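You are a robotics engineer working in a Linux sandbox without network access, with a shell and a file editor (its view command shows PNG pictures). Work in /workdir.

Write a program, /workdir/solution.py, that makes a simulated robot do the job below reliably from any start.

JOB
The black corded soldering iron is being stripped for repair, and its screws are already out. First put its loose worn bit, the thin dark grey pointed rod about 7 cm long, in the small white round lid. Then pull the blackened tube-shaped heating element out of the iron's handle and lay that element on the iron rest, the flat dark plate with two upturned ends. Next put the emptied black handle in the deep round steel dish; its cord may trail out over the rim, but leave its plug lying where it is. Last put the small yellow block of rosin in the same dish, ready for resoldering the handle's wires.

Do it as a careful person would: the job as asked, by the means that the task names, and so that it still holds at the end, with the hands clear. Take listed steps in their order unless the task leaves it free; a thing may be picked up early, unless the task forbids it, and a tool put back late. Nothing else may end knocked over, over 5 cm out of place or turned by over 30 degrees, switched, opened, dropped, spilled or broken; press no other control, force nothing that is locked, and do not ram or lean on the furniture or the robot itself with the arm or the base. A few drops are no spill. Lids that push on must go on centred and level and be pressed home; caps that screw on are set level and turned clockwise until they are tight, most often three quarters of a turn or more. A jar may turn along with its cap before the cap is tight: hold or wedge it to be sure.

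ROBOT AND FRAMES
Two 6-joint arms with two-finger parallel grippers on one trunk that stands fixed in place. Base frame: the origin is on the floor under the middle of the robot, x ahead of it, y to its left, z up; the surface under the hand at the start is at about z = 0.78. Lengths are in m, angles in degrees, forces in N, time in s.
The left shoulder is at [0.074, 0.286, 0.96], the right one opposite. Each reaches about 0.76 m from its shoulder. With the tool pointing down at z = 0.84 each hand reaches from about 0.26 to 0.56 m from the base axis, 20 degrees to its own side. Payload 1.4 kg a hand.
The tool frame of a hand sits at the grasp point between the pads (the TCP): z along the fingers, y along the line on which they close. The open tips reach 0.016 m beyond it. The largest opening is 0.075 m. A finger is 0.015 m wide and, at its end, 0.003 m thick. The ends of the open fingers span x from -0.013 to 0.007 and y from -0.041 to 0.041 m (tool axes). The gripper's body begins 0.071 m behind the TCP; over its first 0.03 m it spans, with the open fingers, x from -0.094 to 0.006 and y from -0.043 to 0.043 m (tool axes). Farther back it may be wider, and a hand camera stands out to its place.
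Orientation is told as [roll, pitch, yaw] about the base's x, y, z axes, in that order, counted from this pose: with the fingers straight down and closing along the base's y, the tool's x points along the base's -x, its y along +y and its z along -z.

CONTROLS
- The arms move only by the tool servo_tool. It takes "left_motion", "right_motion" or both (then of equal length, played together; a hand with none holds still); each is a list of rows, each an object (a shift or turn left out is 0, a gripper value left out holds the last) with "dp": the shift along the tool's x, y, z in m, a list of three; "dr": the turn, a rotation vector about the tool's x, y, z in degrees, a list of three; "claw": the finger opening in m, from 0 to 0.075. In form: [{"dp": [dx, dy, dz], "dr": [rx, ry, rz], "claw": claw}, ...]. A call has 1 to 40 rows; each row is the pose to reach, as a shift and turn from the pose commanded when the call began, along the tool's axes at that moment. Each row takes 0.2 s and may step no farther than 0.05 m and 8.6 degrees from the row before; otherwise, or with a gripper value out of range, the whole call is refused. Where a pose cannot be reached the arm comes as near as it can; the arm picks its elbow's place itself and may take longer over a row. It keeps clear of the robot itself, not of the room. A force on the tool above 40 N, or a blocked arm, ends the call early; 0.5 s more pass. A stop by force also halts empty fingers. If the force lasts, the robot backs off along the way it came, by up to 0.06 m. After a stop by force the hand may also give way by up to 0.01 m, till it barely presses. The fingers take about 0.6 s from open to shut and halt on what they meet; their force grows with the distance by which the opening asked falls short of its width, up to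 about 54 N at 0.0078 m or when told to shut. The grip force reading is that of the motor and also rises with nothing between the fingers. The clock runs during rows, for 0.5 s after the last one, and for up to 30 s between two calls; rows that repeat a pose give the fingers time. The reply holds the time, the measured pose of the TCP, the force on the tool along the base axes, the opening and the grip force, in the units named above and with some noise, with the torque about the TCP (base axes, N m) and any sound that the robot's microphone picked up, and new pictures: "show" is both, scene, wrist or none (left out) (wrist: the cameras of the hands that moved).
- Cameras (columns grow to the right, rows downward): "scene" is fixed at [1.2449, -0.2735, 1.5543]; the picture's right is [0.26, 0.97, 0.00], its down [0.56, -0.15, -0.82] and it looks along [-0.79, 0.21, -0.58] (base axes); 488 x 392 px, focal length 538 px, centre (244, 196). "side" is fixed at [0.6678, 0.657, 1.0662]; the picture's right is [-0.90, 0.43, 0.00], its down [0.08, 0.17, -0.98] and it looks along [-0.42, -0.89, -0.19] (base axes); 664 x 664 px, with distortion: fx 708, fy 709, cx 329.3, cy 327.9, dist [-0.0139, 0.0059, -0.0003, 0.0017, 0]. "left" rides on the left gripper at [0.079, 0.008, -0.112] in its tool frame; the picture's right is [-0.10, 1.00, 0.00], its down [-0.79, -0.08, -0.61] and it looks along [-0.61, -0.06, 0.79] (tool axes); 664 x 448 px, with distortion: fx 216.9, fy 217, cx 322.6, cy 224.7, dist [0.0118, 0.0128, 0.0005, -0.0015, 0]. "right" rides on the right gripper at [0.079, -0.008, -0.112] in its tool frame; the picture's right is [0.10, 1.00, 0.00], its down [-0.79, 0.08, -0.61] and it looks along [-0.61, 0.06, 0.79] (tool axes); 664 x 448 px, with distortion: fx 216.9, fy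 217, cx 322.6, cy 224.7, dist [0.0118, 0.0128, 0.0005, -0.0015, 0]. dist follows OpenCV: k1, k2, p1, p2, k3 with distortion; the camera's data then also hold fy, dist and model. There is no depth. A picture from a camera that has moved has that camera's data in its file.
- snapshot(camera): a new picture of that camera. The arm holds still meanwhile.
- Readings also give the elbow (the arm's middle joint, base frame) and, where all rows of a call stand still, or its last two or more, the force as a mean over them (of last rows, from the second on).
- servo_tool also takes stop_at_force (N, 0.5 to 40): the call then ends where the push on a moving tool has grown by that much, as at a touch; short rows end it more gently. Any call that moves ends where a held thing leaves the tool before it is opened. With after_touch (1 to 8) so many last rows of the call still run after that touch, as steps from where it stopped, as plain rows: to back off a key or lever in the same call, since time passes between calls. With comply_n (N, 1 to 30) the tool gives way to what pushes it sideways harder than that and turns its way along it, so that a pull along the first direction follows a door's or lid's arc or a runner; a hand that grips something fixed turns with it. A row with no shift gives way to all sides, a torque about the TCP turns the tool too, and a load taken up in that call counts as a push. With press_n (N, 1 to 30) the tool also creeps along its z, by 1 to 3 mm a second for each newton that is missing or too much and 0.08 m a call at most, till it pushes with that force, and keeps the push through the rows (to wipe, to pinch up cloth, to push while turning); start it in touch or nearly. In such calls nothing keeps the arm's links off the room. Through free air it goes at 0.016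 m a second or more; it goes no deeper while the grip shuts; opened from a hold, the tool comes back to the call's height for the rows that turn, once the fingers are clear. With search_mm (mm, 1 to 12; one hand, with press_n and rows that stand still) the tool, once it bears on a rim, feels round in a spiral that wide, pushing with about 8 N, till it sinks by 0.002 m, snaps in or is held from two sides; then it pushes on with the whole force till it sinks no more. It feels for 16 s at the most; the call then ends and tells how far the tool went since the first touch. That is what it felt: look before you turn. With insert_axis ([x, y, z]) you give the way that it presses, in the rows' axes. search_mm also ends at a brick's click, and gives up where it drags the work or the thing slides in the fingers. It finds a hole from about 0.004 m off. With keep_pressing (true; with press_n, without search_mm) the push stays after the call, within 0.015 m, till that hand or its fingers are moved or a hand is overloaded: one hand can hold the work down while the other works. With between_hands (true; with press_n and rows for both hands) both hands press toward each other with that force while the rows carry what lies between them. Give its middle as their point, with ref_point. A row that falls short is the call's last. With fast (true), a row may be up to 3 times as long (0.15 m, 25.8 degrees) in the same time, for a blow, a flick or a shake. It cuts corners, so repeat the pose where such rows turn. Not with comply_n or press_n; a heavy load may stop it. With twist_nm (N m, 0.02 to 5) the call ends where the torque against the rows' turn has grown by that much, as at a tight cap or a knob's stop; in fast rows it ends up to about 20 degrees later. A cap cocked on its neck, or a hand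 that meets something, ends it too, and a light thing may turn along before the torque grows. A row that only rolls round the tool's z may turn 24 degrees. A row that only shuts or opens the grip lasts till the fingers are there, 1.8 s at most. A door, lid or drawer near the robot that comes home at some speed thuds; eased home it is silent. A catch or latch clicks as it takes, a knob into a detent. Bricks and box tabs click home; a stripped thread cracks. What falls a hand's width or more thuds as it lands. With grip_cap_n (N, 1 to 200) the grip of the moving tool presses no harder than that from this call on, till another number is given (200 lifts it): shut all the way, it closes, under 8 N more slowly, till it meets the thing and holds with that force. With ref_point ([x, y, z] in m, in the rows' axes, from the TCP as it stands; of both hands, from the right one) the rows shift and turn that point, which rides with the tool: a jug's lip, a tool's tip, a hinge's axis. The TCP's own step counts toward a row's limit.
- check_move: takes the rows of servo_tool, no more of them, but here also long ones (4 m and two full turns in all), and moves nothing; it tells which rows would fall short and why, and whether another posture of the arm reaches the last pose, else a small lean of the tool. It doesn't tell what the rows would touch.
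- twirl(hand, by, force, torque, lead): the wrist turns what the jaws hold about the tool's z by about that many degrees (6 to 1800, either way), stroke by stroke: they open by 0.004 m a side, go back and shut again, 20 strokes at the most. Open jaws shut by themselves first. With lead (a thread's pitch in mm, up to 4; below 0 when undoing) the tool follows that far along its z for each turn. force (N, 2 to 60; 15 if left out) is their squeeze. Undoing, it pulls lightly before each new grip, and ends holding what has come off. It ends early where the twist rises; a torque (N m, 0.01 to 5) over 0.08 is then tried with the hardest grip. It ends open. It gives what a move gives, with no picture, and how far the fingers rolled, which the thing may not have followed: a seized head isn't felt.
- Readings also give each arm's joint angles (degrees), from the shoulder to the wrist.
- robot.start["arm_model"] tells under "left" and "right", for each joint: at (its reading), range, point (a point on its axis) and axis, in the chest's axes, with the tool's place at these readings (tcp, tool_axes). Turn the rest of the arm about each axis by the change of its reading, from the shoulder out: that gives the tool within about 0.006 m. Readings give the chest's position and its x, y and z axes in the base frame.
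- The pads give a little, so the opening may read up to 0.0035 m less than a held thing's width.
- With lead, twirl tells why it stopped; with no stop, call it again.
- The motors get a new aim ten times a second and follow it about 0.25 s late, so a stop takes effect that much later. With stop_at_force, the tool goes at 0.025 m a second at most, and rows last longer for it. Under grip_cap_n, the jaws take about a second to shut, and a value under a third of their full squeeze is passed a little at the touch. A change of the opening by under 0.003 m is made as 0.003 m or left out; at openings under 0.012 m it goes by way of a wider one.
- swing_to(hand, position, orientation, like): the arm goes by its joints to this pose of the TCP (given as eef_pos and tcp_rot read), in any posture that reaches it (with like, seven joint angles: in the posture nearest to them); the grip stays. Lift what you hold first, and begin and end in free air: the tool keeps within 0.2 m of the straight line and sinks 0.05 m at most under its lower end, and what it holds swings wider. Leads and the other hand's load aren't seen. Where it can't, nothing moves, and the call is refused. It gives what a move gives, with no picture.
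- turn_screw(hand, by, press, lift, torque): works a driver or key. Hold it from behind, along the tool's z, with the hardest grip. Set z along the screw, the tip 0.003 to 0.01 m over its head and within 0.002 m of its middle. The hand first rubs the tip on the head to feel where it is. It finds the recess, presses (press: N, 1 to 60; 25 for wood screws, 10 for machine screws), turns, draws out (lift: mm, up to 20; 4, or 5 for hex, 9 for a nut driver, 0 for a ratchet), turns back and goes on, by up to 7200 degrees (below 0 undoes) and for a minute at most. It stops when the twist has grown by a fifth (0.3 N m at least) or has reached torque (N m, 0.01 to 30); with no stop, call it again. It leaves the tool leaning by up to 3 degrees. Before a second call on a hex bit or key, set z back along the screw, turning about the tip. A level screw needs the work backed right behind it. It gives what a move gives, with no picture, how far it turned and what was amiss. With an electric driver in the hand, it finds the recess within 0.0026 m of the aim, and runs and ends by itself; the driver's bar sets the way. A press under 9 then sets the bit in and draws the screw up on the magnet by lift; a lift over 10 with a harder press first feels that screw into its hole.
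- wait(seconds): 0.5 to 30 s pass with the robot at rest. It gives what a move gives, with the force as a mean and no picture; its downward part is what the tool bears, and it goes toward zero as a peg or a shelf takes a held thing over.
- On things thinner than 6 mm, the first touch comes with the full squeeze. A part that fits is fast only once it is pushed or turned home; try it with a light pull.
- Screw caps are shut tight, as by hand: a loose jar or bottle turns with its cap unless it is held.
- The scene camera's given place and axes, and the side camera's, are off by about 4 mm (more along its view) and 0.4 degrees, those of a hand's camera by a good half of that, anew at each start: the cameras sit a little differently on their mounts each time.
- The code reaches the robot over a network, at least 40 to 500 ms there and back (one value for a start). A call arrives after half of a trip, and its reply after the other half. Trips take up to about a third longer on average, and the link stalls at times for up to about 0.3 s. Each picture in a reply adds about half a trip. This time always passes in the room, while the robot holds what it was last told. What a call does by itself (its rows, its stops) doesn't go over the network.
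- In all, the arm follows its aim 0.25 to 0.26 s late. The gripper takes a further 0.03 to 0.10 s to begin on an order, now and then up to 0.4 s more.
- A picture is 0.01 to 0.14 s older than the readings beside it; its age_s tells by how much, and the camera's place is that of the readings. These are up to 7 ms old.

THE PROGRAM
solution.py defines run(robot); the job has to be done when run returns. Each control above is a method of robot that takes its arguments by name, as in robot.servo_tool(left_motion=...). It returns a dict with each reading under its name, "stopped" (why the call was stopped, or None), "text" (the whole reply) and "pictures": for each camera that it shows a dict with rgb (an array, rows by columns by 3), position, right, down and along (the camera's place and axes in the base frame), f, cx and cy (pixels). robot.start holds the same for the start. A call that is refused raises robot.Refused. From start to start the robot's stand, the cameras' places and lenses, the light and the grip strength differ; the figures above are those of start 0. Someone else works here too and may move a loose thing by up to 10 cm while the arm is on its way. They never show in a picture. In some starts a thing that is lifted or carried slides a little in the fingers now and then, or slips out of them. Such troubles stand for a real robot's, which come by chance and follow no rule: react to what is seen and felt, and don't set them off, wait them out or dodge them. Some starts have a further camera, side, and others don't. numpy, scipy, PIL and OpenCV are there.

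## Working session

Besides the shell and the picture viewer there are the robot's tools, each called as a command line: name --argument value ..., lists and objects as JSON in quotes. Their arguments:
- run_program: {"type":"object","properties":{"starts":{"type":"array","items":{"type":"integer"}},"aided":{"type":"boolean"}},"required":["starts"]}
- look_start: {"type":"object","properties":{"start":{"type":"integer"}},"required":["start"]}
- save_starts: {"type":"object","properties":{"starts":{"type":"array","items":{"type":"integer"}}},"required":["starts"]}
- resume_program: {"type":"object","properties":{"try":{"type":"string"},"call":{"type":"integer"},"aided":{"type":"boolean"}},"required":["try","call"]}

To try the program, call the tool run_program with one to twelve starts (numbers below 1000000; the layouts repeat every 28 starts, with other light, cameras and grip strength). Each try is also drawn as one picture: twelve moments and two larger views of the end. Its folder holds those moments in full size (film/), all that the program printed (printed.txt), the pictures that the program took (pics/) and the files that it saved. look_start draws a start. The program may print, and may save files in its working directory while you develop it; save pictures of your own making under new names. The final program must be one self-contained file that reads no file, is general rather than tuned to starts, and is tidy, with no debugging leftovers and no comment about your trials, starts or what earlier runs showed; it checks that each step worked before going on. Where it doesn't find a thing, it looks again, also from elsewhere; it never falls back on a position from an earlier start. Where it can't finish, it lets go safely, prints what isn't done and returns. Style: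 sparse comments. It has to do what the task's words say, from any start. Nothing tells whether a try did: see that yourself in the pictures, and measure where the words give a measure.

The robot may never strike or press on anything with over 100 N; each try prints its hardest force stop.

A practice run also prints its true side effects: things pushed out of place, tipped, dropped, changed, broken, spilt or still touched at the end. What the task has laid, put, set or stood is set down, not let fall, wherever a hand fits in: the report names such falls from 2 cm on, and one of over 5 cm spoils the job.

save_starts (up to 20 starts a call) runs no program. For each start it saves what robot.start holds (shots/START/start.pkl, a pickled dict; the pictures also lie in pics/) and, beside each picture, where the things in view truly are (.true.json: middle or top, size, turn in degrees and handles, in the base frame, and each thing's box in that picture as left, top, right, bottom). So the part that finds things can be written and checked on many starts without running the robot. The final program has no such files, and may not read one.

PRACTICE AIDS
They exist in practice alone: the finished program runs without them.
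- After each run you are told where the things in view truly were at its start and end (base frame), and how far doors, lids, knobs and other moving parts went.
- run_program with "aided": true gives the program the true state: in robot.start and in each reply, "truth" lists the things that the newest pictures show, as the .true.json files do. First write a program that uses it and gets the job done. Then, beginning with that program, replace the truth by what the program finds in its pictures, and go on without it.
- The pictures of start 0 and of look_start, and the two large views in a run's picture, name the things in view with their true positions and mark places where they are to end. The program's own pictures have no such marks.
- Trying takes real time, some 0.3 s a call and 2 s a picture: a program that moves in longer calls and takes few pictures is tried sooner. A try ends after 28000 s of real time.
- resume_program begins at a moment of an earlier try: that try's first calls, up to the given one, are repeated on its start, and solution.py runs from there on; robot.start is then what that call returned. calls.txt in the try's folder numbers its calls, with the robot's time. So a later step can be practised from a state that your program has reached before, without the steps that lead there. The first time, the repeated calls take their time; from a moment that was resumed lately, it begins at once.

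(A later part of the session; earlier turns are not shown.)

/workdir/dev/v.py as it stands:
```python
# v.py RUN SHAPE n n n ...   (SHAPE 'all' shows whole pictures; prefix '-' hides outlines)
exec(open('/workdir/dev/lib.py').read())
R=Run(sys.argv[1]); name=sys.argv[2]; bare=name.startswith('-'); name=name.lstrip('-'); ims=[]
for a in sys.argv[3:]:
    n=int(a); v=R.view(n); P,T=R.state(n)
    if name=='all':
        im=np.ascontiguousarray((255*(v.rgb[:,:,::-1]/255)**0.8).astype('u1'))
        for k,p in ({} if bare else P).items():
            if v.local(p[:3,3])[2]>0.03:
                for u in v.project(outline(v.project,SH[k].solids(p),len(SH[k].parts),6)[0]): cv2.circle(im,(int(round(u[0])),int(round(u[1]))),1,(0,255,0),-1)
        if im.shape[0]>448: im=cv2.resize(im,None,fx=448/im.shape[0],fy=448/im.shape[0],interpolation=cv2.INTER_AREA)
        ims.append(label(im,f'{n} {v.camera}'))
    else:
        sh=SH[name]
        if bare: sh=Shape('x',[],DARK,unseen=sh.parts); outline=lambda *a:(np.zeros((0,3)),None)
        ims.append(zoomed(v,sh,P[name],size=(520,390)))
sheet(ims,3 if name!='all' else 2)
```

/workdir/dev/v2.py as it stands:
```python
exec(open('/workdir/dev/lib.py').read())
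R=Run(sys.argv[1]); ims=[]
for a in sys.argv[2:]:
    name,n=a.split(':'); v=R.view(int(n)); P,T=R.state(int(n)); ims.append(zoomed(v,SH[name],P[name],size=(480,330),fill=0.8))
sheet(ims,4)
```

```bash
cd /workdir && sed -n 1,245p runs/007_start4/printed.txt | cut -c1-230
```

```text
   [1] t=2.2 left rows=7 pos=[300.2 130.2 949.9] rot=[-0.1, -0.1, 0.0] F=[3.1, -3.0, 0.1] w=75.1  miss=[ 0.2  0.2 -0.1]
   [1] t=2.2 right rows=7 pos=[ 300.4 -129.9  948.7] rot=[0.1, 0.1, 0.1] F=[-0.7, 0.2, 1.8] w=75.1  miss=[ 0.4  0.1 -1.3]
   [3] t=6.6 left rows=10 pos=[398.4 140.6 929.3] rot=[0.4, 0.0, 0.2] F=[-6.5, 2.0, -1.7] w=75.1  miss=[-1.5  0.6 -0.6]
   [3] t=6.6 right rows=10 pos=[ 399.8 -141.1  929.7] rot=[-0.1, 0.2, -0.1] F=[-9.5, -2.7, -3.0] w=75.1  miss=[-0.2 -1.1 -0.3]
   [5] t=10.9 left rows=9 pos=[360.4 301.4 949.9] rot=[0.2, 0.1, 0.0] F=[3.9, -0.5, 0.7] w=75.1  miss=[ 0.4  1.4 -0.1]
   [5] t=10.9 right rows=9 pos=[ 359.8 -302.4  950.4] rot=[-0.5, -0.2, 0.2] F=[6.4, 0.7, 2.0] w=75.1  miss=[-0.2 -2.4  0.4]
map scene right left side left right left right left right [('left', array([ 0.2, -1.2,  1.8, -1.7, -0.2, -0.4])), ('right', array([ 1.2,  1.4, -1.5,  1.5,  2. , -3.2]))]
       search dish True [0.7, 0.33, 0.15, 0.17, 0.12, 0.14]
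       search lid True [0.76, 0.12, 0.11, 0.03, 0.18, 0.18]
       search rest True [0.69, 0.34, 0.24, 0.24, 0.21, 0.25]
       search iron True [0.69, 0.27, 0.16, 0.18, 0.27, 0.22, 0.31]
       search rosin True [0.75, 0.14, 0.15, 0.13, 0.12, 0.09, 0.05, 0.02, 0.01]
       search bit True [0.69, 0.44, 0.36, 0.4, 0.42, 0.49]
       dish [528.6 -57.8 822. ] h=0 s=0 err=[-1.4  2.2] [0.7, 0.33, 0.15, 0.17, 0.12, 0.14] 
       lid [488.9 121.6 790. ] h=0 s=0 err=[-1.1  1.6] [0.76, 0.12, 0.11, 0.03, 0.18, 0.18] 
       rest [379.2 221.3 782. ] h=-0 s=0 err=[-0.8  1.3] [0.69, 0.34, 0.24, 0.24, 0.21, 0.25] 
       iron [323.3 -89.  796. ] h=-31 s=4 err=[-1.7  2.   0. ] [0.69, 0.27, 0.16, 0.18, 0.27, 0.22, 0.31] 
       rosin [ 249.6 -177.6  788. ] h=-0 s=0 err=[-0.4  2.4  0. ] [0.75, 0.14, 0.15, 0.13, 0.12, 0.09, 0.05] 
       bit [295.5   2.  783.5] h=-0 s=0 err=[-0.5  2.   0.5] [0.69, 0.44, 0.36, 0.4, 0.42, 0.49] 
== pick bit
GRASP bit 0.55 left [-3.5  0.  13. ] [  0.3  -0.  -10. ] 0.007
   [7] t=27.4 right rows=7 pos=[ 290.7 -320.7  979.3] rot=[1.8, -1.4, -4.8] F=[2.4, 0.4, 1.3] w=75.1  miss=[-1.4 -0.   0.6]
   [8] t=32.1 left rows=19 pos=[293.4  -0.3 839.9] rot=[1.1, -1.0, 0.3] F=[-3.0, 5.1, 0.1] w=29.6  miss=[-0.2 -1.3  0.1]
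     look[9] left shift=[ 0.7  2.  -4.9] 1.1deg keys=10
       bit [346.  -90.8 783.5] h=150 s=0 err=[ -16.  -132.8    0.5] [0.05, -0.01, 0.48, 0.37, 0.0, 0.25, 0.0] 
   [12] t=37.4 left rows=3 pos=[293.3  -0.6 844.9] rot=[1.4, -0.7, 0.3] F=[-0.1, 1.6, -1.8] w=29.6  miss=[-0.1 -0.3  0.1]
GRASP bit 17.6 left [-0.7  0.  12.8] [-1.7  0.  -9.8] 0.007
   [13] t=41.2 left rows=14 pos=[346.2 -92.1 843.3] rot=[0.3, -9.0, -30.1] F=[-5.6, 5.5, -0.3] w=29.6  miss=[0.1 0.2 0.2]
     look[14] left shift=[-0.9  2.2 -3. ] 0.3deg keys=10
   [17] t=46.5 left rows=6 pos=[345.2 -93.8 829.3] rot=[-0.1, -9.4, -30.8] F=[6.1, -5.8, 10.1] w=29.3  miss=[-1.1  0.8 16.3]
     look[18] left shift=[1.  0.8 0.8] 0.1deg keys=11
       bit [341.7 -88.8 783.5] h=149 s=0 err=[ -20.3 -130.8    0.5] [0.69] 
   [21] t=51.8 left rows=6 pos=[344.7 -93.8 828.6] rot=[-0.5, -10.3, -30.5] F=[4.7, -3.5, 13.2] w=29.3  miss=[ 2.7 -0.1 28.4]
   [22] t=53.7 left rows=5 pos=[344.1 -94.1 827.2] rot=[-0.8, -10.9, -30.4] F=[1.9, -0.2, 20.6] w=29.3  miss=[ 2.1 -0.4 27. ]
   [23] t=55.5 left rows=5 pos=[343.8 -94.7 825.9] rot=[-0.7, -10.8, -30.5] F=[-1.5, 5.5, 28.1] w=29.0  miss=[ 1.8 -1.  25.7]
     look[24] left shift=[1.2 0.7 3. ] 0.2deg keys=11
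   [27] t=62.9 left rows=16 pos=[344.4 -94.5 828.3] rot=[-0.6, -10.6, -28.8] F=[-2.2, 6.3, 11.1] w=29.3  miss=[ 3.4  0.1 31.2]
   [28] t=64.8 left rows=5 pos=[343.7 -95.2 827. ] rot=[-0.6, -10.6, -28.8] F=[0.9, 1.2, 20.9] w=29.3  miss=[ 2.7 -0.6 29.9]
   [29] t=66.6 left rows=5 pos=[ 338.9 -112.1  799.4] rot=[-2.1, -11.6, -28.9] F=[-0.7, 0.2, 22.1] w=29.3  miss=[ -2.1 -17.5   2.3]
   [30] t=69.1 left rows=8 pos=[ 339.3 -112.7  802.5] rot=[-2.4, -12.0, -28.7] F=[0.9, -1.1, 2.8] w=29.6 
   [31] t=70.5 left rows=3 pos=[ 339.4 -112.3  802.7] rot=[-2.2, -12.0, -28.7] F=[-2.7, 2.8, -0.1] w=24.1 
Setback: the fingers did not close on the bit.
== recover
   [32] t=71.6 left rows=1 pos=[ 339.4 -112.3  802.7] rot=[-2.2, -12.0, -28.7] F=[-2.6, 3.3, -0.3] w=24.1  miss=[ 0. -0. -0.]
   [32] t=71.6 right rows=1 pos=[ 289.8 -321.   979.3] rot=[1.9, -1.3, -4.9] F=[2.0, 0.6, 0.3] w=75.1  miss=[ 0. -0.  0.]
   [33] t=73.2 left rows=3 pos=[ 339.3 -114.3  803.2] rot=[-2.8, -12.2, -28.6] F=[2.8, -5.0, 1.8] w=34.8 
   [34] t=76.0 left rows=10 pos=[ 339.4 -113.2  861.7] rot=[-2.6, -12.0, -28.6] F=[0.7, 0.9, -2.3] w=35.1  miss=[ 0.6  0.4 -1.7]
     look[35] left shift=[-4.  -2.5 -4.9] 0.5deg keys=11
     look[35] right shift=[-0.4  1.6 -2.5] 0.3deg keys=12
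       iron [322.2 -98.8 796. ] h=-30 s=4 err=[-0.8  2.2  0. ] [0.73, 0.73] 
       rosin [ 246.  -182.2  788. ] h=-3 s=0 err=[-1.   2.8  0. ] [0.73, 0.73] 
       bit [361.5  43.3 783.5] h=-3 s=0 err=[-0.5  1.3  0.5] [0.29, 0.36, 0.42, 0.42, 0.69, 0.38, 0.61] 
== pick bit
GRASP bit 0.14 left [-7.   0.  12.8] [ 3.1 -0.  -9.5] 0.007
   [38] t=85.4 left rows=19 pos=[358.6  39.2 846. ] rot=[-0.1, -17.2, -2.1] F=[2.4, -4.1, -1.4] w=29.0  miss=[-0.4 -0.4 -1.7]
     look[39] left shift=[ 1.  -2.5  4.7] 0.4deg keys=12
   [42] t=91.2 left rows=8 pos=[356.6  43.6 807.4] rot=[0.5, -17.2, -1.5] F=[-0.9, 1.1, 2.4] w=29.0  miss=[-1.6  1.7 -2.1]
     look[43] left shift=[0.9 0.7 0.1] 0.1deg keys=12
   [46] t=96.3 left rows=3 pos=[355.5  41.7 798. ] rot=[0.4, -17.4, -2.0] F=[-0.7, 1.6, 4.3] w=29.0  miss=[-1.9  0.6  0.7]
   [47] t=97.4 left rows=1 pos=[356.3  42.5 798.2] rot=[0.6, -17.2, -2.0] F=[-3.4, 3.3, 3.1] w=29.0  miss=[-1.   1.3  0.9]
   [48] t=98.4 left rows=1 pos=[356.5  42.4 798.2] rot=[0.5, -17.1, -1.9] F=[-0.6, 1.2, 4.4] w=28.7  miss=[-0.8  1.2  0.9]
     look[49] left shift=[0.5 0.9 0.3] 0.2deg keys=12
       iron [320.4 -99.2 796. ] h=-30 s=4 err=[-2.6  1.8  0. ] [0.55, 0.48] 
   [52] t=102.8 left rows=1 pos=[355.8  41.6 798.2] rot=[0.5, -17.1, -2.0] F=[-1.8, 2.8, 5.8] w=28.7  miss=[-0.8  1.3  1.3]
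   [53] t=103.9 left rows=1 pos=[355.9  41.4 798.1] rot=[0.5, -17.3, -2.0] F=[0.4, 0.8, 7.9] w=28.7  miss=[-0.7  1.1  1.1]
   [54] t=105.2 left rows=2 pos=[355.7  41.7 798.6] rot=[0.5, -17.2, -2.0] F=[2.1, 0.0, 1.9] w=29.0 
   [55] t=106.7 left rows=3 pos=[356.   41.2 798.6] rot=[0.3, -17.3, -2.0] F=[1.3, -1.1, 1.1] w=5.2 
   [56] t=108.7 left rows=6 pos=[354.9  42.1 817.7] rot=[0.3, -17.2, -2.0] F=[0.5, 0.6, -2.9] w=5.2  miss=[-1.   0.8 -1.2]
     look[57] left shift=[ 0.5  0.5 -0.6] 0.2deg keys=12
       rosin [ 244.6 -183.5  788. ] h=-5 s=0 err=[-2.4  1.5  0. ] [0.74, 0.74] 
       HELD bit [360.1  45.6 802.4] h=-3 s=-0 err=[0.1 1.6 0.4] [0.73, 0.73] in_hand [-2.6  0.  15.3] 17.8
== put left lid
   [60] t=115.4 left rows=12 pos=[482.3 119.8 823. ] rot=[0.1, -16.9, 0.4] F=[-7.3, 3.6, -0.2] w=5.2  miss=[-0.8  0.5 -1. ]
     look[61] left shift=[-1.4 -1.3  1.6] 0.5deg keys=13
       HELD bit [486.6 120.9 809.5] h=-0 s=-0 err=[-0.4  0.9  0.5] [0.8, 0.8] in_hand [-2.5  0.  15.4] 17.9
   [64] t=119.9 left rows=2 pos=[485.7 119.9 815.3] rot=[0.3, -17.7, 1.1] F=[0.3, 0.1, 1.5] w=5.2  miss=[ 1.3 -0.5  0.9]
     look[65] left shift=[ 0.1 -0.1 -0.1] 0.1deg keys=13
       HELD bit [490.2 121.3 801.4] h=0 s=1 err=[-0.8  1.3 -0.6] [0.84, 0.84] in_hand [-2.4  0.  15.8] 17.8
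   [68] t=124.5 left rows=2 pos=[482.5 120.6 804.5] rot=[0.6, -17.0, 0.8] F=[-0.1, 0.6, 1.9] w=5.2  miss=[-1.8  0.2 -1.3]
   [69] t=125.6 left rows=1 pos=[482.2 121.2 803. ] rot=[0.7, -16.7, 0.9] F=[-4.6, 2.0, 0.1] w=5.2  miss=[-2.1  0.8 -2.8]
   [70] t=126.8 left rows=2 pos=[484.6 120.4 806.5] rot=[0.6, -17.0, 0.9] F=[-4.1, 2.3, 0.2] w=5.2  miss=[ 0.3 -0.   0.7]
     look[71] left shift=[ 0.1  0.4 -0.2] 0.1deg keys=13
       HELD bit [489.1 122.  792.8] h=0 s=-0 err=[-0.9  1.  -0.2] [0.86, 0.86] in_hand [-2.6  0.  15.5] 17.8
   [74] t=131.6 left rows=3 pos=[483.3 119.2 800.7] rot=[0.5, -17.1, 0.7] F=[1.7, -0.8, 3.8] w=5.2  miss=[-0.4 -0.8  1.6]
   [75] t=132.7 left rows=1 pos=[483.8 120.  800.8] rot=[0.5, -17.2, 0.8] F=[3.8, -1.7, 4.2] w=5.2  miss=[ 0.2 -0.1  1.7]
   [76] t=133.8 left rows=1 pos=[483.9 119.8 800.7] rot=[0.4, -17.2, 0.8] F=[3.7, -2.2, 5.4] w=5.2  miss=[ 0.3 -0.3  1.6]
   [77] t=134.8 left rows=1 pos=[483.8 119.4 801.2] rot=[0.4, -17.3, 0.8] F=[6.4, -1.6, 1.6] w=5.2 
   [78] t=137.1 left rows=3 pos=[484.  119.6 800.9] rot=[0.4, -17.4, 0.8] F=[4.3, -1.3, 0.6] w=16.2 
   [79] t=139.8 left rows=9 pos=[483.4 120.  860.4] rot=[0.3, -17.4, 0.7] F=[-0.1, 0.5, -1.6] w=16.2  miss=[-0.   0.1 -1. ]
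     look[80] left shift=[ 0.   0.9 -0.3] 0.2deg keys=13
       iron [ 321.6 -100.1  796. ] h=-30 s=4 err=[-1.4  0.9  0. ] [0.71, 0.71] 
       bit [488.6 122.1 787. ] h=-0 s=0 err=[-0.4  1.1 -0. ] [0.84, 0.84] 
== strip
== pick iron
GRASP iron 4.16 right [-25.    0.    3.9] [ 2.6 -0.  -9.7] 0.024
   [83] t=148.2 left rows=17 pos=[291.7 318.9 985. ] rot=[0.6, 0.6, 0.9] F=[5.2, 0.5, 2.0] w=16.2  miss=[-0.6  0.   0.8]
   [84] t=153.1 right rows=19 pos=[303.2 -90.6 845.5] rot=[2.9, -17.4, -34.9] F=[-2.3, -3.2, 0.6] w=48.1  miss=[-1.3  0.6 -1.2]
     look[85] right shift=[ 6.6 -9.5  0.9] 1.3deg keys=13
       rosin [ 246.  -182.3  788. ] h=-2 s=0 err=[-1.   2.7  0. ] [0.72, 0.72] 
   [88] t=157.9 right rows=3 pos=[297.6 -79.9 843.1] rot=[3.6, -17.1, -35.6] F=[-1.4, -2.5, 0.4] w=48.1  miss=[-1.1  0.1 -1.9]
   [89] t=160.0 right rows=6 pos=[298.9 -79.3 813.9] rot=[3.8, -17.1, -35.7] F=[-0.4, -0.9, 1.7] w=48.1  miss=[0.1 0.6 0.5]
     look[90] right shift=[0.5 0.1 0.7] 0.2deg keys=13
       iron [322.3 -98.8 796. ] h=-31 s=4 err=[-0.7  2.2  0. ] [0.72, 0.73] 
   [93] t=164.6 right rows=2 pos=[298.1 -79.3 801.1] rot=[4.0, -16.7, -35.8] F=[0.6, 1.6, 1.5] w=48.1  miss=[-0.6  0.7  0.3]
     look[94] right shift=[-0.3  0.5  0.2] 0.1deg keys=13
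   [97] t=169.0 right rows=1 pos=[298.4 -80.2 800.1] rot=[3.9, -16.9, -36.1] F=[-0.8, 1.4, 1.5] w=48.1  miss=[-0.8  0.4 -0.5]
   [98] t=171.0 right rows=3 pos=[298.4 -79.9 800.4] rot=[3.9, -16.9, -36.0] F=[1.2, 2.2, 1.2] w=24.1 
   [99] t=173.1 right rows=6 pos=[295.8 -81.7 817. ] rot=[3.1, -16.6, -35.8] F=[-0.4, -0.1, -4.9] w=24.1  miss=[-2.5 -1.7 -3.1]
     look[100] right shift=[-0.5 -0.4 -1.2] 0.1deg keys=13
       HELD iron [ 319.2 -100.5  812.7] h=-31 s=3 err=[-1.8  2.5  0.7] [0.72, 0.72] in_hand [-24.1  -0.    9.1] 15.5
STOPPED stopped in row 8 (right hand): the held thing left the tool; the commanded pose is now the measured one
   [103] t=179.5 right rows=40 pos=[298.3 -82.  849.5] rot=[1.8, -15.6, -30.5] F=[0.0, -0.4, -0.4] w=0.0 stopped in row 8 (right hand): the held thing left the tool; the commanded pose is now the measured one miss=[-102.2   20.7  
Setback: the iron slipped out of the right hand.
== recover
   [104] t=180.6 left rows=1 pos=[291.3 319.4 984.5] rot=[0.6, 0.6, 1.0] F=[0.6, -0.1, -0.4] w=16.2  miss=[ 0. -0.  0.]
   [104] t=180.6 right rows=1 pos=[298.3 -82.  849.5] rot=[1.8, -15.6, -30.5] F=[-0.3, 0.4, 0.9] w=0.0  miss=[ 0.  0. -0.]
   [105] t=182.0 right rows=3 pos=[298.2 -81.8 849.5] rot=[1.8, -15.6, -30.4] F=[-0.6, -0.7, -0.1] w=11.0 
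   [106] t=184.7 right rows=9 pos=[298.7 -83.1 908.6] rot=[1.6, -15.5, -30.4] F=[0.2, 0.3, -1.6] w=11.0  miss=[ 0.6 -1.2 -0.2]
     look[107] left shift=[ 1.6 -1.   3.2] 0.9deg keys=14
     look[107] right shift=[-0.8  1.2 -1.3] 0.1deg keys=14
       iron [ 311.3 -104.8  796. ] h=-33 s=4 err=[-1.7  2.2  0. ] [0.58, 0.65] 
== strip
== pick iron
GRASP iron 16.6 right [-24.3   0.    4. ] [  0.9   0.  -10. ] 0.024
   [110] t=191.2 right rows=5 pos=[291.5 -85.4 848.9] rot=[3.2, -7.3, -37.4] F=[-0.1, 1.4, 1.2] w=48.1  miss=[1.  1.3 0.6]
     look[111] right shift=[0.4 0.1 1.9] 0.2deg keys=15
       rosin [ 244.4 -184.5  788. ] h=-1 s=0 err=[-0.6  1.5  0. ] [0.62, 0.65] 
   [114] t=196.8 right rows=6 pos=[289.7 -86.4 813.6] rot=[2.9, -6.8, -37.8] F=[-0.4, -0.6, 1.6] w=48.1  miss=[-0.7  0.  -0.4]
     look[115] right shift=[ 0.7 -0.3  0.9] 0.1deg keys=15
   [118] t=201.4 right rows=2 pos=[288.8 -87.1 800.4] rot=[2.8, -6.8, -38.0] F=[-0.3, 0.0, 1.8] w=48.1  miss=[-1.3 -1.1 -1. ]
   [119] t=202.5 right rows=1 pos=[288.8 -87.6 800. ] rot=[2.6, -7.1, -37.9] F=[-5.3, -4.3, 1.8] w=47.8  miss=[-1.3 -1.6 -1.4]
   [120] t=203.6 right rows=1 pos=[289.4 -86.  800.9] rot=[2.9, -6.9, -37.9] F=[0.1, 0.4, -0.9] w=48.1  miss=[-0.7  0.  -0.5]
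     look[121] right shift=[ 0.6 -0.8  0.1] 0.2deg keys=15
   [124] t=208.5 right rows=3 pos=[290.  -85.2 801.1] rot=[3.1, -6.8, -37.9] F=[-0.3, -0.4, 0.2] w=24.1 
   [125] t=210.3 right rows=5 pos=[287.8 -87.3 817.5] rot=[2.5, -6.5, -37.9] F=[1.3, -0.1, -2.9] w=24.1  miss=[-2.1 -2.  -3.2]
     look[126] right shift=[-0.8  0.7 -1. ] 0.1deg keys=15
       HELD iron [ 309.1 -105.7  812.7] h=-33 s=3 err=[-0.9  2.3  0.7] [0.66, 0.67] in_hand [-24.1  -0.    4.9] 5.5
   [129] t=222.7 right rows=40 pos=[ 393.6 -107.5  839.4] rot=[1.4, -7.8, 94.1] F=[0.1, 0.2, -3.0] w=24.1  miss=[-6.5 -5.2 -6.6]
   [130] t=223.7 right rows=1 pos=[ 393.5 -107.   840.6] rot=[1.4, -7.8, 94.5] F=[-1.1, -1.1, -3.6] w=24.1 
     look[131] right shift=[0.6 0.7 2. ] 0.2deg keys=16
       HELD iron [394.4 -83.8 834.4] h=99 s=-3 err=[-1.6  2.2  0.4] [0.75, 0.75] in_hand [-24.2  -0.    7. ] 7.5
   [134] t=233.4 left rows=28 pos=[374.1  73.5 865.8] rot=[-5.3, -45.6, -76.6] F=[-3.7, 2.1, -1.4] w=37.1  miss=[ 1.5  1.2 -3.8]
     look[135] left shift=[ 0.1  2.1 -1.4] 1.1deg keys=16
     look[135] right shift=[-0.3  0.6  0.3] 0.0deg keys=16
       HELD iron [395.2 -83.  834.5] h=99 s=-2 err=[-1.8  3.  -0.5] [0.73, 0.73] in_hand [-24.6  -0.    8.1] 7.0
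   [138] t=239.1 left rows=4 pos=[377.4  49.9 863.2] rot=[-4.3, -46.0, -77.1] F=[-3.0, 1.4, -0.3] w=37.1  miss=[ 1.3  1.3 -2.3]
   [139] t=240.5 left rows=3 pos=[378.6  49.5 850.3] rot=[-3.9, -46.1, -77.0] F=[3.9, -0.7, 2.1] w=37.1  miss=[ 2.4  1.  -1.5]
     look[140] left shift=[ 0.2  0.  -0.3] 0.1deg keys=16
     look[140] right shift=[ 0.1 -0.1  0. ] 0.1deg keys=16
       HELD iron [395.7 -83.1 835.4] h=99 s=-2 err=[-1.3  1.9 -0.6] [0.69, 0.69] in_hand [-24.4  -0.    7.5] 7.4
   [143] t=246.2 left rows=4 pos=[381.5  32.6 847.1] rot=[-3.6, -46.6, -77.4] F=[-3.1, 2.7, 1.1] w=37.1  miss=[ 2.7  2.5 -2.6]
   [144] t=247.8 left rows=4 pos=[381.9  31.  834.2] rot=[-3.3, -46.8, -77.5] F=[0.7, 0.6, 2.1] w=37.1  miss=[ 3.   0.9 -0.4]
   [145] t=248.9 left rows=1 pos=[379.9  30.4 833.9] rot=[-3.5, -46.6, -77.7] F=[4.1, -0.3, 1.1] w=37.1  miss=[ 1.   0.3 -0.7]
     look[146] left shift=[ 0.3  0.3 -0.9] 0.0deg keys=16
     look[146] right shift=[-0.2 -0.4 -0.3] 0.0deg keys=16
       HELD iron [396.2 -83.1 835.8] h=99 s=-2 err=[-1.8  1.9 -0.2] [0.73, 0.73] in_hand [-24.2  -0.    7.6] 7.5
   [149] t=254.3 left rows=1 pos=[378.4  29.4 833.7] rot=[-3.8, -46.9, -77.7] F=[3.8, -1.1, -1.7] w=37.1  miss=[-0.7 -0.3 -1.9]
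   [150] t=255.4 left rows=1 pos=[378.9  30.8 833.6] rot=[-4.0, -46.8, -77.2] F=[5.6, -2.9, -2.2] w=37.1  miss=[-0.2  1.1 -2. ]
   [151] t=256.4 left rows=1 pos=[379.5  31.6 833. ] rot=[-4.0, -46.7, -77.0] F=[-1.3, -0.9, 1.6] w=37.1 
   [152] t=257.8 left rows=3 pos=[380.5  31.9 833.3] rot=[-4.0, -46.8, -76.8] F=[0.4, -0.9, 0.7] w=13.6 
== pull_apart
   [153] t=259.3 left rows=3 pos=[381.2  34.7 833.5] rot=[-4.0, -47.4, -77.2] F=[4.0, -5.4, -0.4] w=13.6  miss=[ 2.  -5.6  0.5]
   [153] t=259.3 right rows=3 pos=[ 396.6 -106.3  839.9] rot=[0.6, -9.3, 94.6] F=[0.6, 4.2, -3.0] w=24.1  miss=[-0.5  8.4 -3.2]
   [154] t=260.8 left rows=3 pos=[382.6  35.7 837.5] rot=[-3.1, -48.2, -77.8] F=[3.9, -6.7, -0.7] w=13.6  miss=[ 3.6 -6.   4.5]
   [154] t=260.8 right rows=3 pos=[ 397.7 -107.2  842.5] rot=[0.6, -9.8, 94.8] F=[-1.0, 4.2, -4.3] w=24.1  miss=[ 0.4  8.8 -0.6]
   [155] t=262.2 left rows=3 pos=[382.6  36.1 839.2] rot=[-2.6, -48.8, -78.0] F=[3.5, -8.8, -0.1] w=13.6  miss=[ 3.7 -6.4  6.3]
   [155] t=262.2 right rows=3 pos=[ 398.4 -107.8  844.7] rot=[0.5, -9.8, 95.0] F=[-2.7, 6.3, -2.3] w=24.1  miss=[0.9 9.  1.6]
   [156] t=263.9 left rows=4 pos=[382.8  36.9 839. ] rot=[-2.8, -48.6, -78.1] F=[-1.8, -7.3, 0.2] w=13.6  miss=[ 4.  -6.2  6.1]
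   [156] t=263.9 right rows=4 pos=[ 398.4 -108.3  844.2] rot=[0.7, -10.0, 95.0] F=[-0.2, 8.5, -1.5] w=24.1  miss=[0.9 9.1 1.1]
   [157] t=265.3 left rows=3 pos=[366.   69.  815.9] rot=[-7.6, -41.0, -73.3] F=[-0.8, -0.4, 0.9] w=13.6  miss=[-12.7  25.3 -17. ] heard=pop
   [157] t=265.3 right rows=3 pos=[ 394.3 -151.5  843.7] rot=[3.0, -2.2, 94.4] F=[1.5, 0.0, -0.6] w=24.1  miss=[ -3.3 -33.5   0.5] heard=pop
   [158] t=266.9 left rows=4 pos=[376.   74.3 828.1] rot=[-4.1, -46.2, -76.3] F=[3.4, -1.6, -1.4] w=13.6  miss=[ 1.5  2.6 -3.9]
   [158] t=266.9 right rows=4 pos=[ 399.8 -147.1  842.2] rot=[1.6, -7.7, 94.7] F=[2.5, 2.5, -0.5] w=24.1  miss=[-2.2 -1.4 -1.9]
     look[159] left shift=[-1.1 -1.7  0.8] 0.3deg keys=16
     look[159] right shift=[-1.   1.4 -0.1] 0.1deg keys=17
       HELD element [375.6  59.8 827.8] h=100 s=1 err=[-1.4  2.8  2.8] [0.69, 0.71] in_hand [-10.8   0.   13.9] -47.2
       HELD handle [ 399.5 -123.5  837.6] h=99 s=-4 err=[-1.5  1.5  1.6] [0.78, 0.78] in_hand [-23.3  -0.    5.5] 9.2
== put left rest
   [162] t=277.5 left rows=29 pos=[366.9 220.6 811.6] rot=[-0.4, -53.7, 1.6] F=[1.2, 0.2, 2.8] w=13.6  miss=[ 0.1  3.1 -3.5]
     look[163] left shift=[ 1.5 -1.8  1.4] 0.6deg keys=17
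       HELD element [381.9 222.4 814.7] h=-180 s=-0 err=[-1.1  1.4  1.7] [0.51, 0.33] in_hand [-10.6  -0.   15.9] -54.2
   [166] t=283.2 left rows=7 pos=[364.  221.7 807.3] rot=[0.3, -60.2, 0.9] F=[0.0, -0.3, 2.7] w=13.6  miss=[-1.3  2.7 -2.7]
STOPPED stopped in row 4 (left hand): the force on the tool passed its limit at 47 N (the readings are from after the stop); the commanded pose is now the measured one
   [167] t=285.1 left rows=4 pos=[363.4 219.5 806.5] rot=[0.7, -60.5, -0.3] F=[0.0, 0.6, 1.7] w=13.6 stopped in row 4 (left hand): the force on the tool passed its limit at 47 N (the readings are from after the stop); the commande
Setback: a move was stopped: stopped in row 4 (left hand): the force on the tool passed its limit at 47 N (the readings are from after the stop); the commanded pose is now the measured one.
== recover
   [168] t=286.3 left rows=1 pos=[363.4 219.4 806.6] rot=[0.6, -60.5, -0.3] F=[-0.4, 1.0, -0.4] w=13.6  miss=[ 0.  -0.1  0.1]
   [168] t=286.3 right rows=1 pos=[ 396.8 -148.6  841.3] rot=[2.2, -7.4, 94.4] F=[-0.3, 0.2, 0.7] w=24.1  miss=[-1.7 -0.6 -0.6]
     look[169] left shift=[-0.4  0.5 -0.8] 0.2deg keys=17
     look[169] right shift=[ 0.6 -0.1  0.8] 0.1deg keys=17
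       HELD element [378.4 221.6 812.8] h=179 s=-8 err=[-1.6  0.6  0.8] [0.48, 0.48] in_hand [-10.7   0.   16.6] -53.9
       HELD handle [ 396.7 -125.3  837.1] h=99 s=-4 err=[-1.3  1.7  1.1] [0.72, 0.72] in_hand [-23.3  -0.    5.7] 9.1
== put left rest
   [172] t=291.5 left rows=2 pos=[364.1 218.9 811.2] rot=[-1.2, -60.7, 2.6] F=[1.4, 0.6, -7.5] w=13.6  miss=[-1.1  0.4 -0.5]
     look[173] left shift=[ 0.5  0.5 -0. ] 0.4deg keys=17
       HELD element [379.7 222.1 817.2] h=-179 s=-8 err=[-0.3  1.1  1.2] [0.37, 0.31] in_hand [-10.7   0.   16.6] -53.9
   [176] t=296.5 left rows=4 pos=[365.2 216.7 805.9] rot=[-0.5, -60.4, 0.8] F=[-3.7, 1.5, 12.7] w=13.6  miss=[ 0.3 -1.4  2.7]
     look[177] left shift=[-0.8 -1.6  0.2] 0.3deg keys=17
       HELD element [379.6 217.9 812.5] h=179 s=-7 err=[-1.4  0.9  1.5] [0.55, 0.55] in_hand [-10.8  -0.   16.2] -54.2
STOPPED stopped in row 5 (left hand): the force on the tool passed its limit at 57 N (the readings are from after the stop); the commanded pose is now the measured one
   [180] t=301.5 left rows=6 pos=[363.6 213.9 806.8] rot=[-1.3, -60.7, 0.2] F=[-1.8, -0.3, 2.9] w=13.6 stopped in row 5 (left hand): the force on the tool passed its limit at 57 N (the readings are from after the stop); the comman
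Setback: a move was stopped: stopped in row 5 (left hand): the force on the tool passed its limit at 57 N (the readings are from after the stop); the commanded pose is now the measured one.
== recover
   [181] t=302.6 left rows=1 pos=[363.5 213.4 807. ] rot=[-1.3, -60.7, 0.2] F=[-0.3, 1.2, 2.0] w=13.6  miss=[-0.1 -0.5  0.2]
   [181] t=302.6 right rows=1 pos=[ 394.2 -149.4  839.6] rot=[2.7, -7.3, 94.4] F=[-1.4, 0.2, -0.1] w=23.8  miss=[-1.9 -0.2 -1. ]
     look[182] left shift=[-0.3  0.9 -0.2] 0.1deg keys=17
     look[182] right shift=[ 0.2 -0.2 -0.2] 0.1deg keys=17
       HELD element [378.2 215.  813.2] h=178 s=-9 err=[-0.8  1.   1.2] [0.51, 0.51] in_hand [-10.8   0.   16.8] -53.1
       HELD handle [ 394.6 -127.4  835.9] h=99 s=-5 err=[-1.4  0.6  1.9] [0.78, 0.79] in_hand [-22.5   0.    5.1] 10.1
== put left rest
   [185] t=308.0 left rows=3 pos=[364.8 219.6 813.1] rot=[-0.7, -60.2, 2.3] F=[-0.1, -0.6, -4.0] w=13.6  miss=[-0.7  0.8  0.8]
     look[186] left shift=[ 0.8 -0.4  0.3] 0.2deg keys=17
       HELD element [379.4 221.7 818. ] h=-180 s=-7 err=[-1.6  0.7  0. ] [0.41, 0.3] in_hand [-9.7 -0.  16.5] -54.1
STOPPED stopped in row 6 (left hand): the arm was blocked (hand on something outside); the commanded pose is now the measured one
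   [189] t=313.9 left rows=6 pos=[364.1 217.6 805.3] rot=[-0.9, -60.0, 1.2] F=[1.3, 0.7, 0.7] w=13.6 stopped in row 6 (left hand): the arm was blocked (hand on something outside); the commanded pose is now the measured one miss=[-
Setback: a move was stopped: stopped in row 6 (left hand): the arm was blocked (hand on something outside); the commanded pose is now the measured one.
== recover
   [190] t=315.0 left rows=1 pos=[363.7 217.2 805.2] rot=[-0.8, -60.0, 1.0] F=[0.4, -0.4, -3.3] w=13.6  miss=[-0.4 -0.4 -0.1]
   [190] t=315.0 right rows=1 pos=[ 393.5 -150.   839. ] rot=[2.8, -7.2, 94.4] F=[-0.4, -0.7, -0.2] w=23.8  miss=[-0.3 -0.2 -0.2]
     look[191] left shift=[-0.4  0.3 -0.3] 0.1deg keys=17
     look[191] right shift=[0.1 0.1 0.1] 0.1deg keys=17
       HELD element [397.6 218.9 815.9] h=179 s=-11 err=[17.6 -0.1  5.9] [0.36, 0.42] in_hand [-24.2   0.   30.9] -49.9
       HELD handle [ 394.2 -127.   835.1] h=99 s=-5 err=[-0.8  1.   1.1] [0.78, 0.78] in_hand [-23.   -0.    5.6] 9.5
== put left rest
   [194] t=327.9 left rows=40 pos=[342.7 219.6 812.4] rot=[-0.1, -56.5, 1.5] F=[0.0, -0.3, 3.6] w=13.6  miss=[-3.2  0.7 -1.6]
     look[195] left shift=[ 0.6 -0.4  0.8] 0.1deg keys=17
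       HELD element [377.7 221.7 819.9] h=-180 s=-8 err=[18.7  0.7  4.9] [0.35, 0.34] in_hand [-24.2   0.   30.9] -49.9
   [198] t=332.9 left rows=4 pos=[343.6 219.6 804. ] rot=[0.2, -55.9, 0.5] F=[-1.8, -0.8, 1.6] w=13.6  miss=[-1.7  0.3 -0.5]
     look[199] left shift=[-0.1  0.2 -0.5] 0.1deg keys=17
       HELD element [378.6 221.4 811.3] h=179 s=-7 err=[18.6  1.4  4.3] [0.23, 0.24] in_hand [-24.2   0.   30.9] -49.9
   [202] t=338.2 left rows=5 pos=[347.4 217.6 799.3] rot=[-1.1, -57.0, 1.8] F=[-1.7, 0.0, 5.0] w=13.6  miss=[ 2.1 -1.4  4. ]
   [203] t=339.4 left rows=1 pos=[349.4 217.3 799.6] rot=[-1.3, -57.8, 2.2] F=[-0.8, 0.1, 5.0] w=13.6  miss=[ 4.1 -1.7  4.3]
   [204] t=340.5 left rows=1 pos=[349.4 217.5 799.3] rot=[-1.4, -57.8, 2.4] F=[-0.5, -0.8, 5.2] w=13.6  miss=[ 4.1 -1.5  4. ]
     look[205] left shift=[0.6 0.  0.3] 0.3deg keys=17
       HELD element [369.2 219.6 806.3] h=180 s=-14 err=[3.2 0.6 2.3] [0.31, 0.45] in_hand [-13.9   0.   19. ] -45.1
   [208] t=346.5 left rows=10 pos=[361.7 217.5 802. ] rot=[-1.0, -51.5, 1.8] F=[-2.0, 0.3, -4.0] w=13.6  miss=[ 1.6 -1.9  1.4]
   [209] t=348.4 left rows=5 pos=[364.  217.1 795.9] rot=[-1.4, -52.5, 2.5] F=[-0.8, 1.2, 3.0] w=13.6  miss=[ 3.8 -2.3  5.5]
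   [210] t=349.8 left rows=2 pos=[365.8 217.8 795. ] rot=[-1.2, -53.0, 2.4] F=[-1.0, 1.1, -0.1] w=13.6  miss=[ 5.6 -1.6  4.6]
   [211] t=351.1 left rows=2 pos=[365.6 217.8 794.8] rot=[-1.3, -52.9, 2.4] F=[0.9, 0.3, 2.5] w=13.6  miss=[ 5.4 -1.6  4.4]
   [212] t=352.6 left rows=3 pos=[366.2 217.5 795.4] rot=[-1.4, -53.1, 2.5] F=[0.4, 0.2, -3.0] w=13.6 
   [213] t=354.2 left rows=3 pos=[366.3 217.  795.8] rot=[-1.4, -53.1, 2.5] F=[-0.9, 0.4, 2.9] w=24.6 
   [214] t=358.4 left rows=17 pos=[368.1 216.4 860.8] rot=[-2.0, -53.7, 2.8] F=[1.8, 1.2, -3.9] w=24.6  miss=[ 2.6 -0.9  1.8]
     look[215] left shift=[-1.2  0.8  1.6] 0.5deg keys=17
       element [383.6 219.2 795.5] h=-179 s=-7 err=[ 0.6  1.2 -0.5] [0.38, 0.22, 0.19, 0.38, 0.27, 0.23, 0.22] 
   [218] t=367.6 left rows=21 pos=[292.3 318.4 982.1] rot=[0.2, 0.8, 0.9] F=[-6.2, -0.8, -2.5] w=24.6  miss=[ 1.6 -1.3  1.4]
```

```bash
cd /workdir && sed -n 108,160p runs/007_start3/printed.txt | cut -c1-230; grep -n "element \[" runs/007_start5/printed.txt runs/007_start6/printed.txt runs/007_start4/printed.txt | grep -v HELD | cut -c1-200
```

```text
     look[98] left shift=[-0.4 -2.3 -0.5] 0.2deg keys=12
     look[98] right shift=[-0.1  1.2  0. ] 0.1deg keys=12
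       HELD element [430.6  97.8 811.8] h=84 s=-0 err=[-0.4  0.8 -1.2] [0.57, 0.57] in_hand [-10.3  -0.   15.6] -30.0
       HELD handle [412.1 -79.6 835. ] h=84 s=-2 err=[0.1 3.4 5. ] [0.82, 0.82] in_hand [-22.8   0.   15.4] 34.6
== put left rest
   [101] t=193.5 left rows=33 pos=[411.  267.  825.8] rot=[1.0, -39.8, -0.1] F=[-2.8, -0.3, 1.1] w=13.7  miss=[-4.3  0.6 -4.2]
     look[102] left shift=[ 3.3 -2.8 -0.6] 1.5deg keys=12
       lid [540.1 171.  790. ] h=0 s=0 err=[0.1 1. ] [0.41, 0.41, 0.07, 0.2, 0.17, 0.22, 0.06] 
       HELD element [426.6 267.9 812.4] h=180 s=-7 err=[-0.4  0.9 -0.6] [0.56, 0.48] in_hand [-9.4 -0.  13.9] -29.8
   [105] t=198.7 left rows=2 pos=[415.2 268.8 824.7] rot=[2.8, -39.9, -0.9] F=[-6.2, 0.5, 0.6] w=13.7  miss=[ 0.5 -0.5 -0.3]
     look[106] left shift=[0.2 1.6 0.2] 0.3deg keys=12
       lid [540.2 170.9 790. ] h=0 s=0 err=[0.2 0.9] [0.4, 0.4, 0.17, 0.07, 0.15, 0.18, 0.06] 
       HELD element [432.7 271.3 812.6] h=-180 s=-8 err=[-0.3  0.3 -0.4] [0.61, 0.6] in_hand [-9.9 -0.  14.5] -29.5
   [109] t=204.0 left rows=3 pos=[412.5 267.6 812. ] rot=[3.4, -39.4, -1.7] F=[-0.7, 1.6, 2.0] w=13.7  miss=[-1.4 -0.2 -1.3]
   [110] t=205.2 left rows=1 pos=[413.4 267.8 812.4] rot=[2.7, -39.7, -1.4] F=[0.7, -1.1, -0.5] w=13.7  miss=[-0.5  0.  -0.9]
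     look[111] left shift=[-0.2 -1.4  0.2] 0.2deg keys=12
       lid [540.6 171.2 790. ] h=0 s=0 err=[0.6 1.2] [0.43, 0.43, 0.22, 0.17, 0.12, 0.22, 0.12] 
       HELD element [428.6 269.  800.3] h=179 s=-7 err=[-1.4  0.   0.3] [0.6, 0.46] in_hand [-8.8  0.  13.1] -29.9
   [114] t=210.5 left rows=3 pos=[416.8 269.6 808.1] rot=[2.6, -40.5, -0.8] F=[-1.0, 0.5, 4.0] w=13.7  miss=[1.  0.5 1.8]
   [115] t=211.6 left rows=1 pos=[417.2 268.8 808. ] rot=[2.6, -40.7, -0.8] F=[-1.9, -0.1, 5.1] w=13.7  miss=[ 1.4 -0.3  1.7]
   [116] t=212.7 left rows=1 pos=[417.2 268.4 807.6] rot=[2.6, -40.7, -0.9] F=[-1.5, 0.6, 5.8] w=13.7  miss=[ 1.4 -0.7  1.3]
   [117] t=214.1 left rows=2 pos=[417.6 268.1 808.2] rot=[2.6, -40.7, -1.0] F=[-1.8, 0.0, 0.0] w=13.7 
   [118] t=215.6 left rows=3 pos=[417.6 268.2 808.2] rot=[2.6, -40.7, -1.0] F=[-1.5, -0.3, 1.3] w=24.7 
   [119] t=218.5 left rows=10 pos=[418.6 267.4 868. ] rot=[2.7, -40.8, -1.2] F=[0.0, 0.0, -2.8] w=24.7  miss=[ 1.1 -0.8  1.2]
     look[120] left shift=[-0.3  0.9 -1.6] 0.1deg keys=12
       lid [540.6 171.3 790. ] h=0 s=0 err=[0.6 1.3] [0.38, 0.38, 0.12, 0.08, 0.19, 0.14, 0.15] 
       rosin [ 299.2 -128.3  788. ] h=2 s=0 err=[1.2 3.7 0. ] [0.75, 0.75] 
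       element [432.6 269.9 795.5] h=180 s=-7 err=[-2.4 -0.1 -0.5] [0.31, 0.15, 0.31, 0.25, 0.23, 0.21, 0.33] UNSURE
   [123] t=226.3 left rows=11 pos=[425.6 266.2 910.8] rot=[2.8, -23.1, -0.7] F=[-2.6, 0.4, -1.0] w=74.9  miss=[ 1.6 -0.8  0.1]
     look[124] left shift=[ 0.3 -2.1  1.2] 0.4deg keys=12
       lid [543.3 170.5 790. ] h=0 s=0 err=[3.3 0.5] [0.66, 0.37] 
       element [432.6 269.9 795.5] h=180 s=-7 err=[-2.4 -0.1 -0.5] [0.26, 0.22, 0.32, 0.26, 0.16, 0.23, 0.21] UNSURE
       search element False [0.22, 0.24, -0.02, 0.32, 0.29, 0.26, 0.26]
   [127] t=234.9 left rows=16 pos=[425.8 269.1 909.6] rot=[4.1, -19.6, -51.4] F=[0.8, -0.8, 0.8] w=74.9  miss=[ 2.3 -0.6  1. ]
     look[128] left shift=[0.  1.1 0.3] 0.5deg keys=13
       lid [540.4 168.2 790. ] h=0 s=0 err=[ 0.4 -1.8] [0.67] 
       element [432.6 269.9 795.5] h=180 s=-7 err=[-2.4 -0.1 -0.5] [0.22, 0.24, -0.02, 0.32, 0.29, 0.26, 0.26] UNSURE
       search element False [0.19, 0.3, 0.21, 0.2, 0.29, 0.18, 0.27]
   [131] t=246.9 left rows=31 pos=[424.8 267.7 909.2] rot=[-1.2, -23.9, 49.6] F=[3.5, -0.9, 0.3] w=74.9  miss=[ 0.3 -0.6 -0.2]
     look[132] left shift=[ 1.2  0.4 -0.5] 0.9deg keys=14
       lid [540.1 170.4 790. ] h=0 s=0 err=[0.1 0.4] [0.68, 0.64] 
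       rosin [ 298.6 -130.   788. ] h=3 s=0 err=[0.6 2.  0. ] [0.75, 0.74] 
       element [432.6 269.9 795.5] h=180 s=-7 err=[-2.4 -0.1 -0.5] [0.19, 0.3, 0.21, 0.2, 0.29, 0.18, 0.27] UNSURE
       search element True [0.21, 0.23, 0.28, 0.32, 0.22, 0.49, 0.16, 0.13, 0.52]
Setback: the heating element is not on the rest.
== recover
   [135] t=252.8 left rows=1 pos=[424.7 267.7 909.2] rot=[-1.2, -23.9, 49.6] F=[4.1, 0.0, 1.6] w=74.9  miss=[-0.1  0.  -0. ]
   [135] t=252.8 right rows=1 pos=[ 410.9 -103.3  843.1] rot=[-1.3, -34.5, 85.4] F=[1.1, 1.3, -2.1] w=23.9  miss=[ 0.5 -0.8 -0.1]
     look[136] left shift=[ 0. -0. -0.] 0.0deg keys=14
     look[136] right shift=[ 0.2  0.1 -0.1] 0.1deg keys=14
       element [ 483.7 -269.8  793.5] h=176 s=-7 err=[  48.7 -539.8   -2.5] [0.21, 0.23, 0.28, 0.32, 0.22, 0.49, 0.16] 
       HELD handle [412.3 -80.9 833.9] h=84 s=-4 err=[0.3 4.1 1.9] [0.8, 0.8] in_hand [-21.7   0.   17.8] 36.9
== pick element
runs/007_start5/printed.txt:138:       element [430.8 220.1 795.5] h=179 s=-7 err=[-0.2  2.1 -0.5] [0.44, 0.24, 0.23, 0.17, 0.18, 0.37, 0.34] 
runs/007_start5/printed.txt:143:       element [431.4 220.3 795.5] h=-180 s=-7 err=[ 0.4  2.3 -0.5] [0.38, 0.29, 0.23, 0.25, 0.24, 0.23, 0.25] 
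runs/007_start5/printed.txt:148:       element [431.5 220.5 795.5] h=-180 s=-7 err=[ 0.5  2.5 -0.5] [0.39, 0.27, 0.23, 0.23, 0.25, 0.19, 0.25] 
runs/007_start5/printed.txt:152:       element [431.6 220.5 795.5] h=-179 s=-7 err=[ 0.6  2.5 -0.5] [0.37, 0.35, 0.24, 0.26, 0.23, 0.3, 0.25] 
runs/007_start5/printed.txt:160:       element [431.4 220.6 795.5] h=-179 s=-7 err=[ 0.4  2.6 -0.5] [0.39, 0.25, 0.25, 0.26, 0.15, 0.25, 0.34] 
runs/007_start5/printed.txt:168:       element [431.4 220.2 795.5] h=-179 s=-7 err=[ 0.4  2.2 -0.5] [0.4, 0.21, 0.23, 0.21, 0.21, 0.26, 0.41] 
runs/007_start5/printed.txt:172:       element [431.1 220.1 795.5] h=-180 s=-7 err=[ 0.1  2.1 -0.5] [0.4, 0.22, 0.23, 0.24, 0.2, 0.25, 0.39] 
runs/007_start5/printed.txt:176:       element [429.8 219.8 795.5] h=179 s=-7 err=[-1.2  1.8 -0.5] [0.4, 0.2, 0.25, 0.25, 0.21, 0.26, 0.4] 
runs/007_start5/printed.txt:181:       element [430.  219.7 795.5] h=179 s=-7 err=[-1.   1.7 -0.5] [0.39, 0.21, 0.24, 0.24, 0.21, 0.25, 0.41] 
runs/007_start5/printed.txt:186:       element [430.  219.7 795.5] h=179 s=-7 err=[-1.   1.7 -0.5] [0.35, 0.2, 0.27, 0.21, 0.23, 0.24, 0.4] UNSURE
runs/007_start5/printed.txt:190:       element [430.  219.7 795.5] h=179 s=-7 err=[-1.   1.7 -0.5] [0.36, 0.2, 0.2, 0.26, 0.24, 0.19, 0.4] UNSURE
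runs/007_start5/printed.txt:194:       element [430.  219.7 795.5] h=179 s=-7 err=[-1.   1.7 -0.5] [0.35, 0.21, 0.22, 0.29, 0.23, 0.24, 0.11] UNSURE
runs/007_start5/printed.txt:203:       element [430.  219.7 795.5] h=179 s=-7 err=[-1.   1.7 -0.5] [0.34, 0.21, 0.21, 0.25, 0.23, 0.25, 0.2] UNSURE
runs/007_start6/printed.txt:140:       element [432.6 319.9 795.5] h=-177 s=-7 err=[-0.4 -3.1 -0.5] [0.5] 
runs/007_start4/printed.txt:244:       element [383.6 219.2 795.5] h=-179 s=-7 err=[ 0.6  1.2 -0.5] [0.38, 0.22, 0.19, 0.38, 0.27, 0.23, 0.22] 
runs/007_start4/printed.txt:249:       element [383.2 218.9 795.5] h=-179 s=-7 err=[ 0.2  0.9 -0.5] [0.41, 0.13, 0.29, 0.17, 0.28, 0.41, 0.19] 
runs/007_start4/printed.txt:254:       element [383.3 218.9 795.5] h=-179 s=-7 err=[ 0.3  0.9 -0.5] [0.41, 0.26, 0.29, 0.18, 0.29, 0.41, 0.17] 
runs/007_start4/printed.txt:261:       element [383.2 218.9 795.5] h=-179 s=-7 err=[ 0.2  0.9 -0.5] [0.41, 0.27, 0.29, 0.18, 0.21, 0.3, 0.19] 
runs/007_start4/printed.txt:270:       element [383.2 218.9 795.5] h=-179 s=-7 err=[ 0.2  0.9 -0.5] [0.35, 0.35, 0.2, 0.3, 0.18, 0.16, 0.35] UNSURE
runs/007_start4/printed.txt:278:       element [383.2 218.9 795.5] h=-179 s=-7 err=[ 0.2  0.9 -0.5] [0.37, 0.37, 0.31, 0.26, 0.18, 0.23, 0.38] UNSURE
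runs/007_start4/printed.txt:282:       element [383.2 218.9 795.5] h=-179 s=-7 err=[ 0.2  0.9 -0.5] [0.36, 0.36, 0.3, 0.26, 0.19, 0.21, 0.38] UNSURE
runs/007_start4/printed.txt:288:       element [383.2 218.9 795.5] h=-179 s=-7 err=[ 0.2  0.9 -0.5] [0.34, 0.34, 0.3, 0.25, 0.18, 0.32, 0.35] UNSURE
runs/007_start4/printed.txt:296:       element [383.2 218.9 795.5] h=-179 s=-7 err=[ 0.2  0.9 -0.5] [0.36, 0.36, 0.31, 0.26, 0.18, 0.21, 0.39] UNSURE
runs/007_start4/printed.txt:302:       element [383.3 219.2 795.5] h=-180 s=-7 err=[ 0.3  1.2 -0.5] [0.41, 0.31, 0.26, 0.25, 0.18, 0.3, 0.31] 
runs/007_start4/printed.txt:307:       element [383.3 219.1 795.5] h=-180 s=-7 err=[ 0.3  1.1 -0.5] [0.41, 0.3, 0.26, 0.23, 0.23, 0.19, 0.3] 
runs/007_start4/printed.txt:315:       element [383.3 219.2 795.5] h=-180 s=-7 err=[ 0.3  1.2 -0.5] [0.39, 0.29, 0.26, 0.2, 0.3, 0.31, 0.2] 
runs/007_start4/printed.txt:325:       element [383.4 219.1 795.5] h=-179 s=-7 err=[ 0.4  1.1 -0.5] [0.39, 0.3, 0.26, 0.21, 0.22, 0.18, 0.39] 
runs/007_start4/printed.txt:331:       element [379.5 219.5 795.5] h=-180 s=-7 err=[-3.5  1.5 -0.5] [0.43, 0.25, 0.32, 0.25, 0.43, 0.26, 0.23] 
```

```bash
cd /workdir && python3 dev/v2.py 007_start3 element:120 element:121 element:122 element:124 element:128 element:132 element:133 element:134 && cp dev/m1.png dev/m2.png && python3 dev/v.py 007_start3 -element 120 121 122 124 128 132
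```

```text
Traceback (most recent call last):
  File "/workdir/dev/v.py", line 15, in <module>
    if bare: sh=Shape('x',[],DARK,unseen=sh.parts); outline=lambda *a:(np.zeros((0,3)),None)
                ~~~~~^^^^^^^^^^^^^^^^^^^^^^^^^^^^^
TypeError: Shape.__init__() missing 1 required positional argument: 'sure'
```

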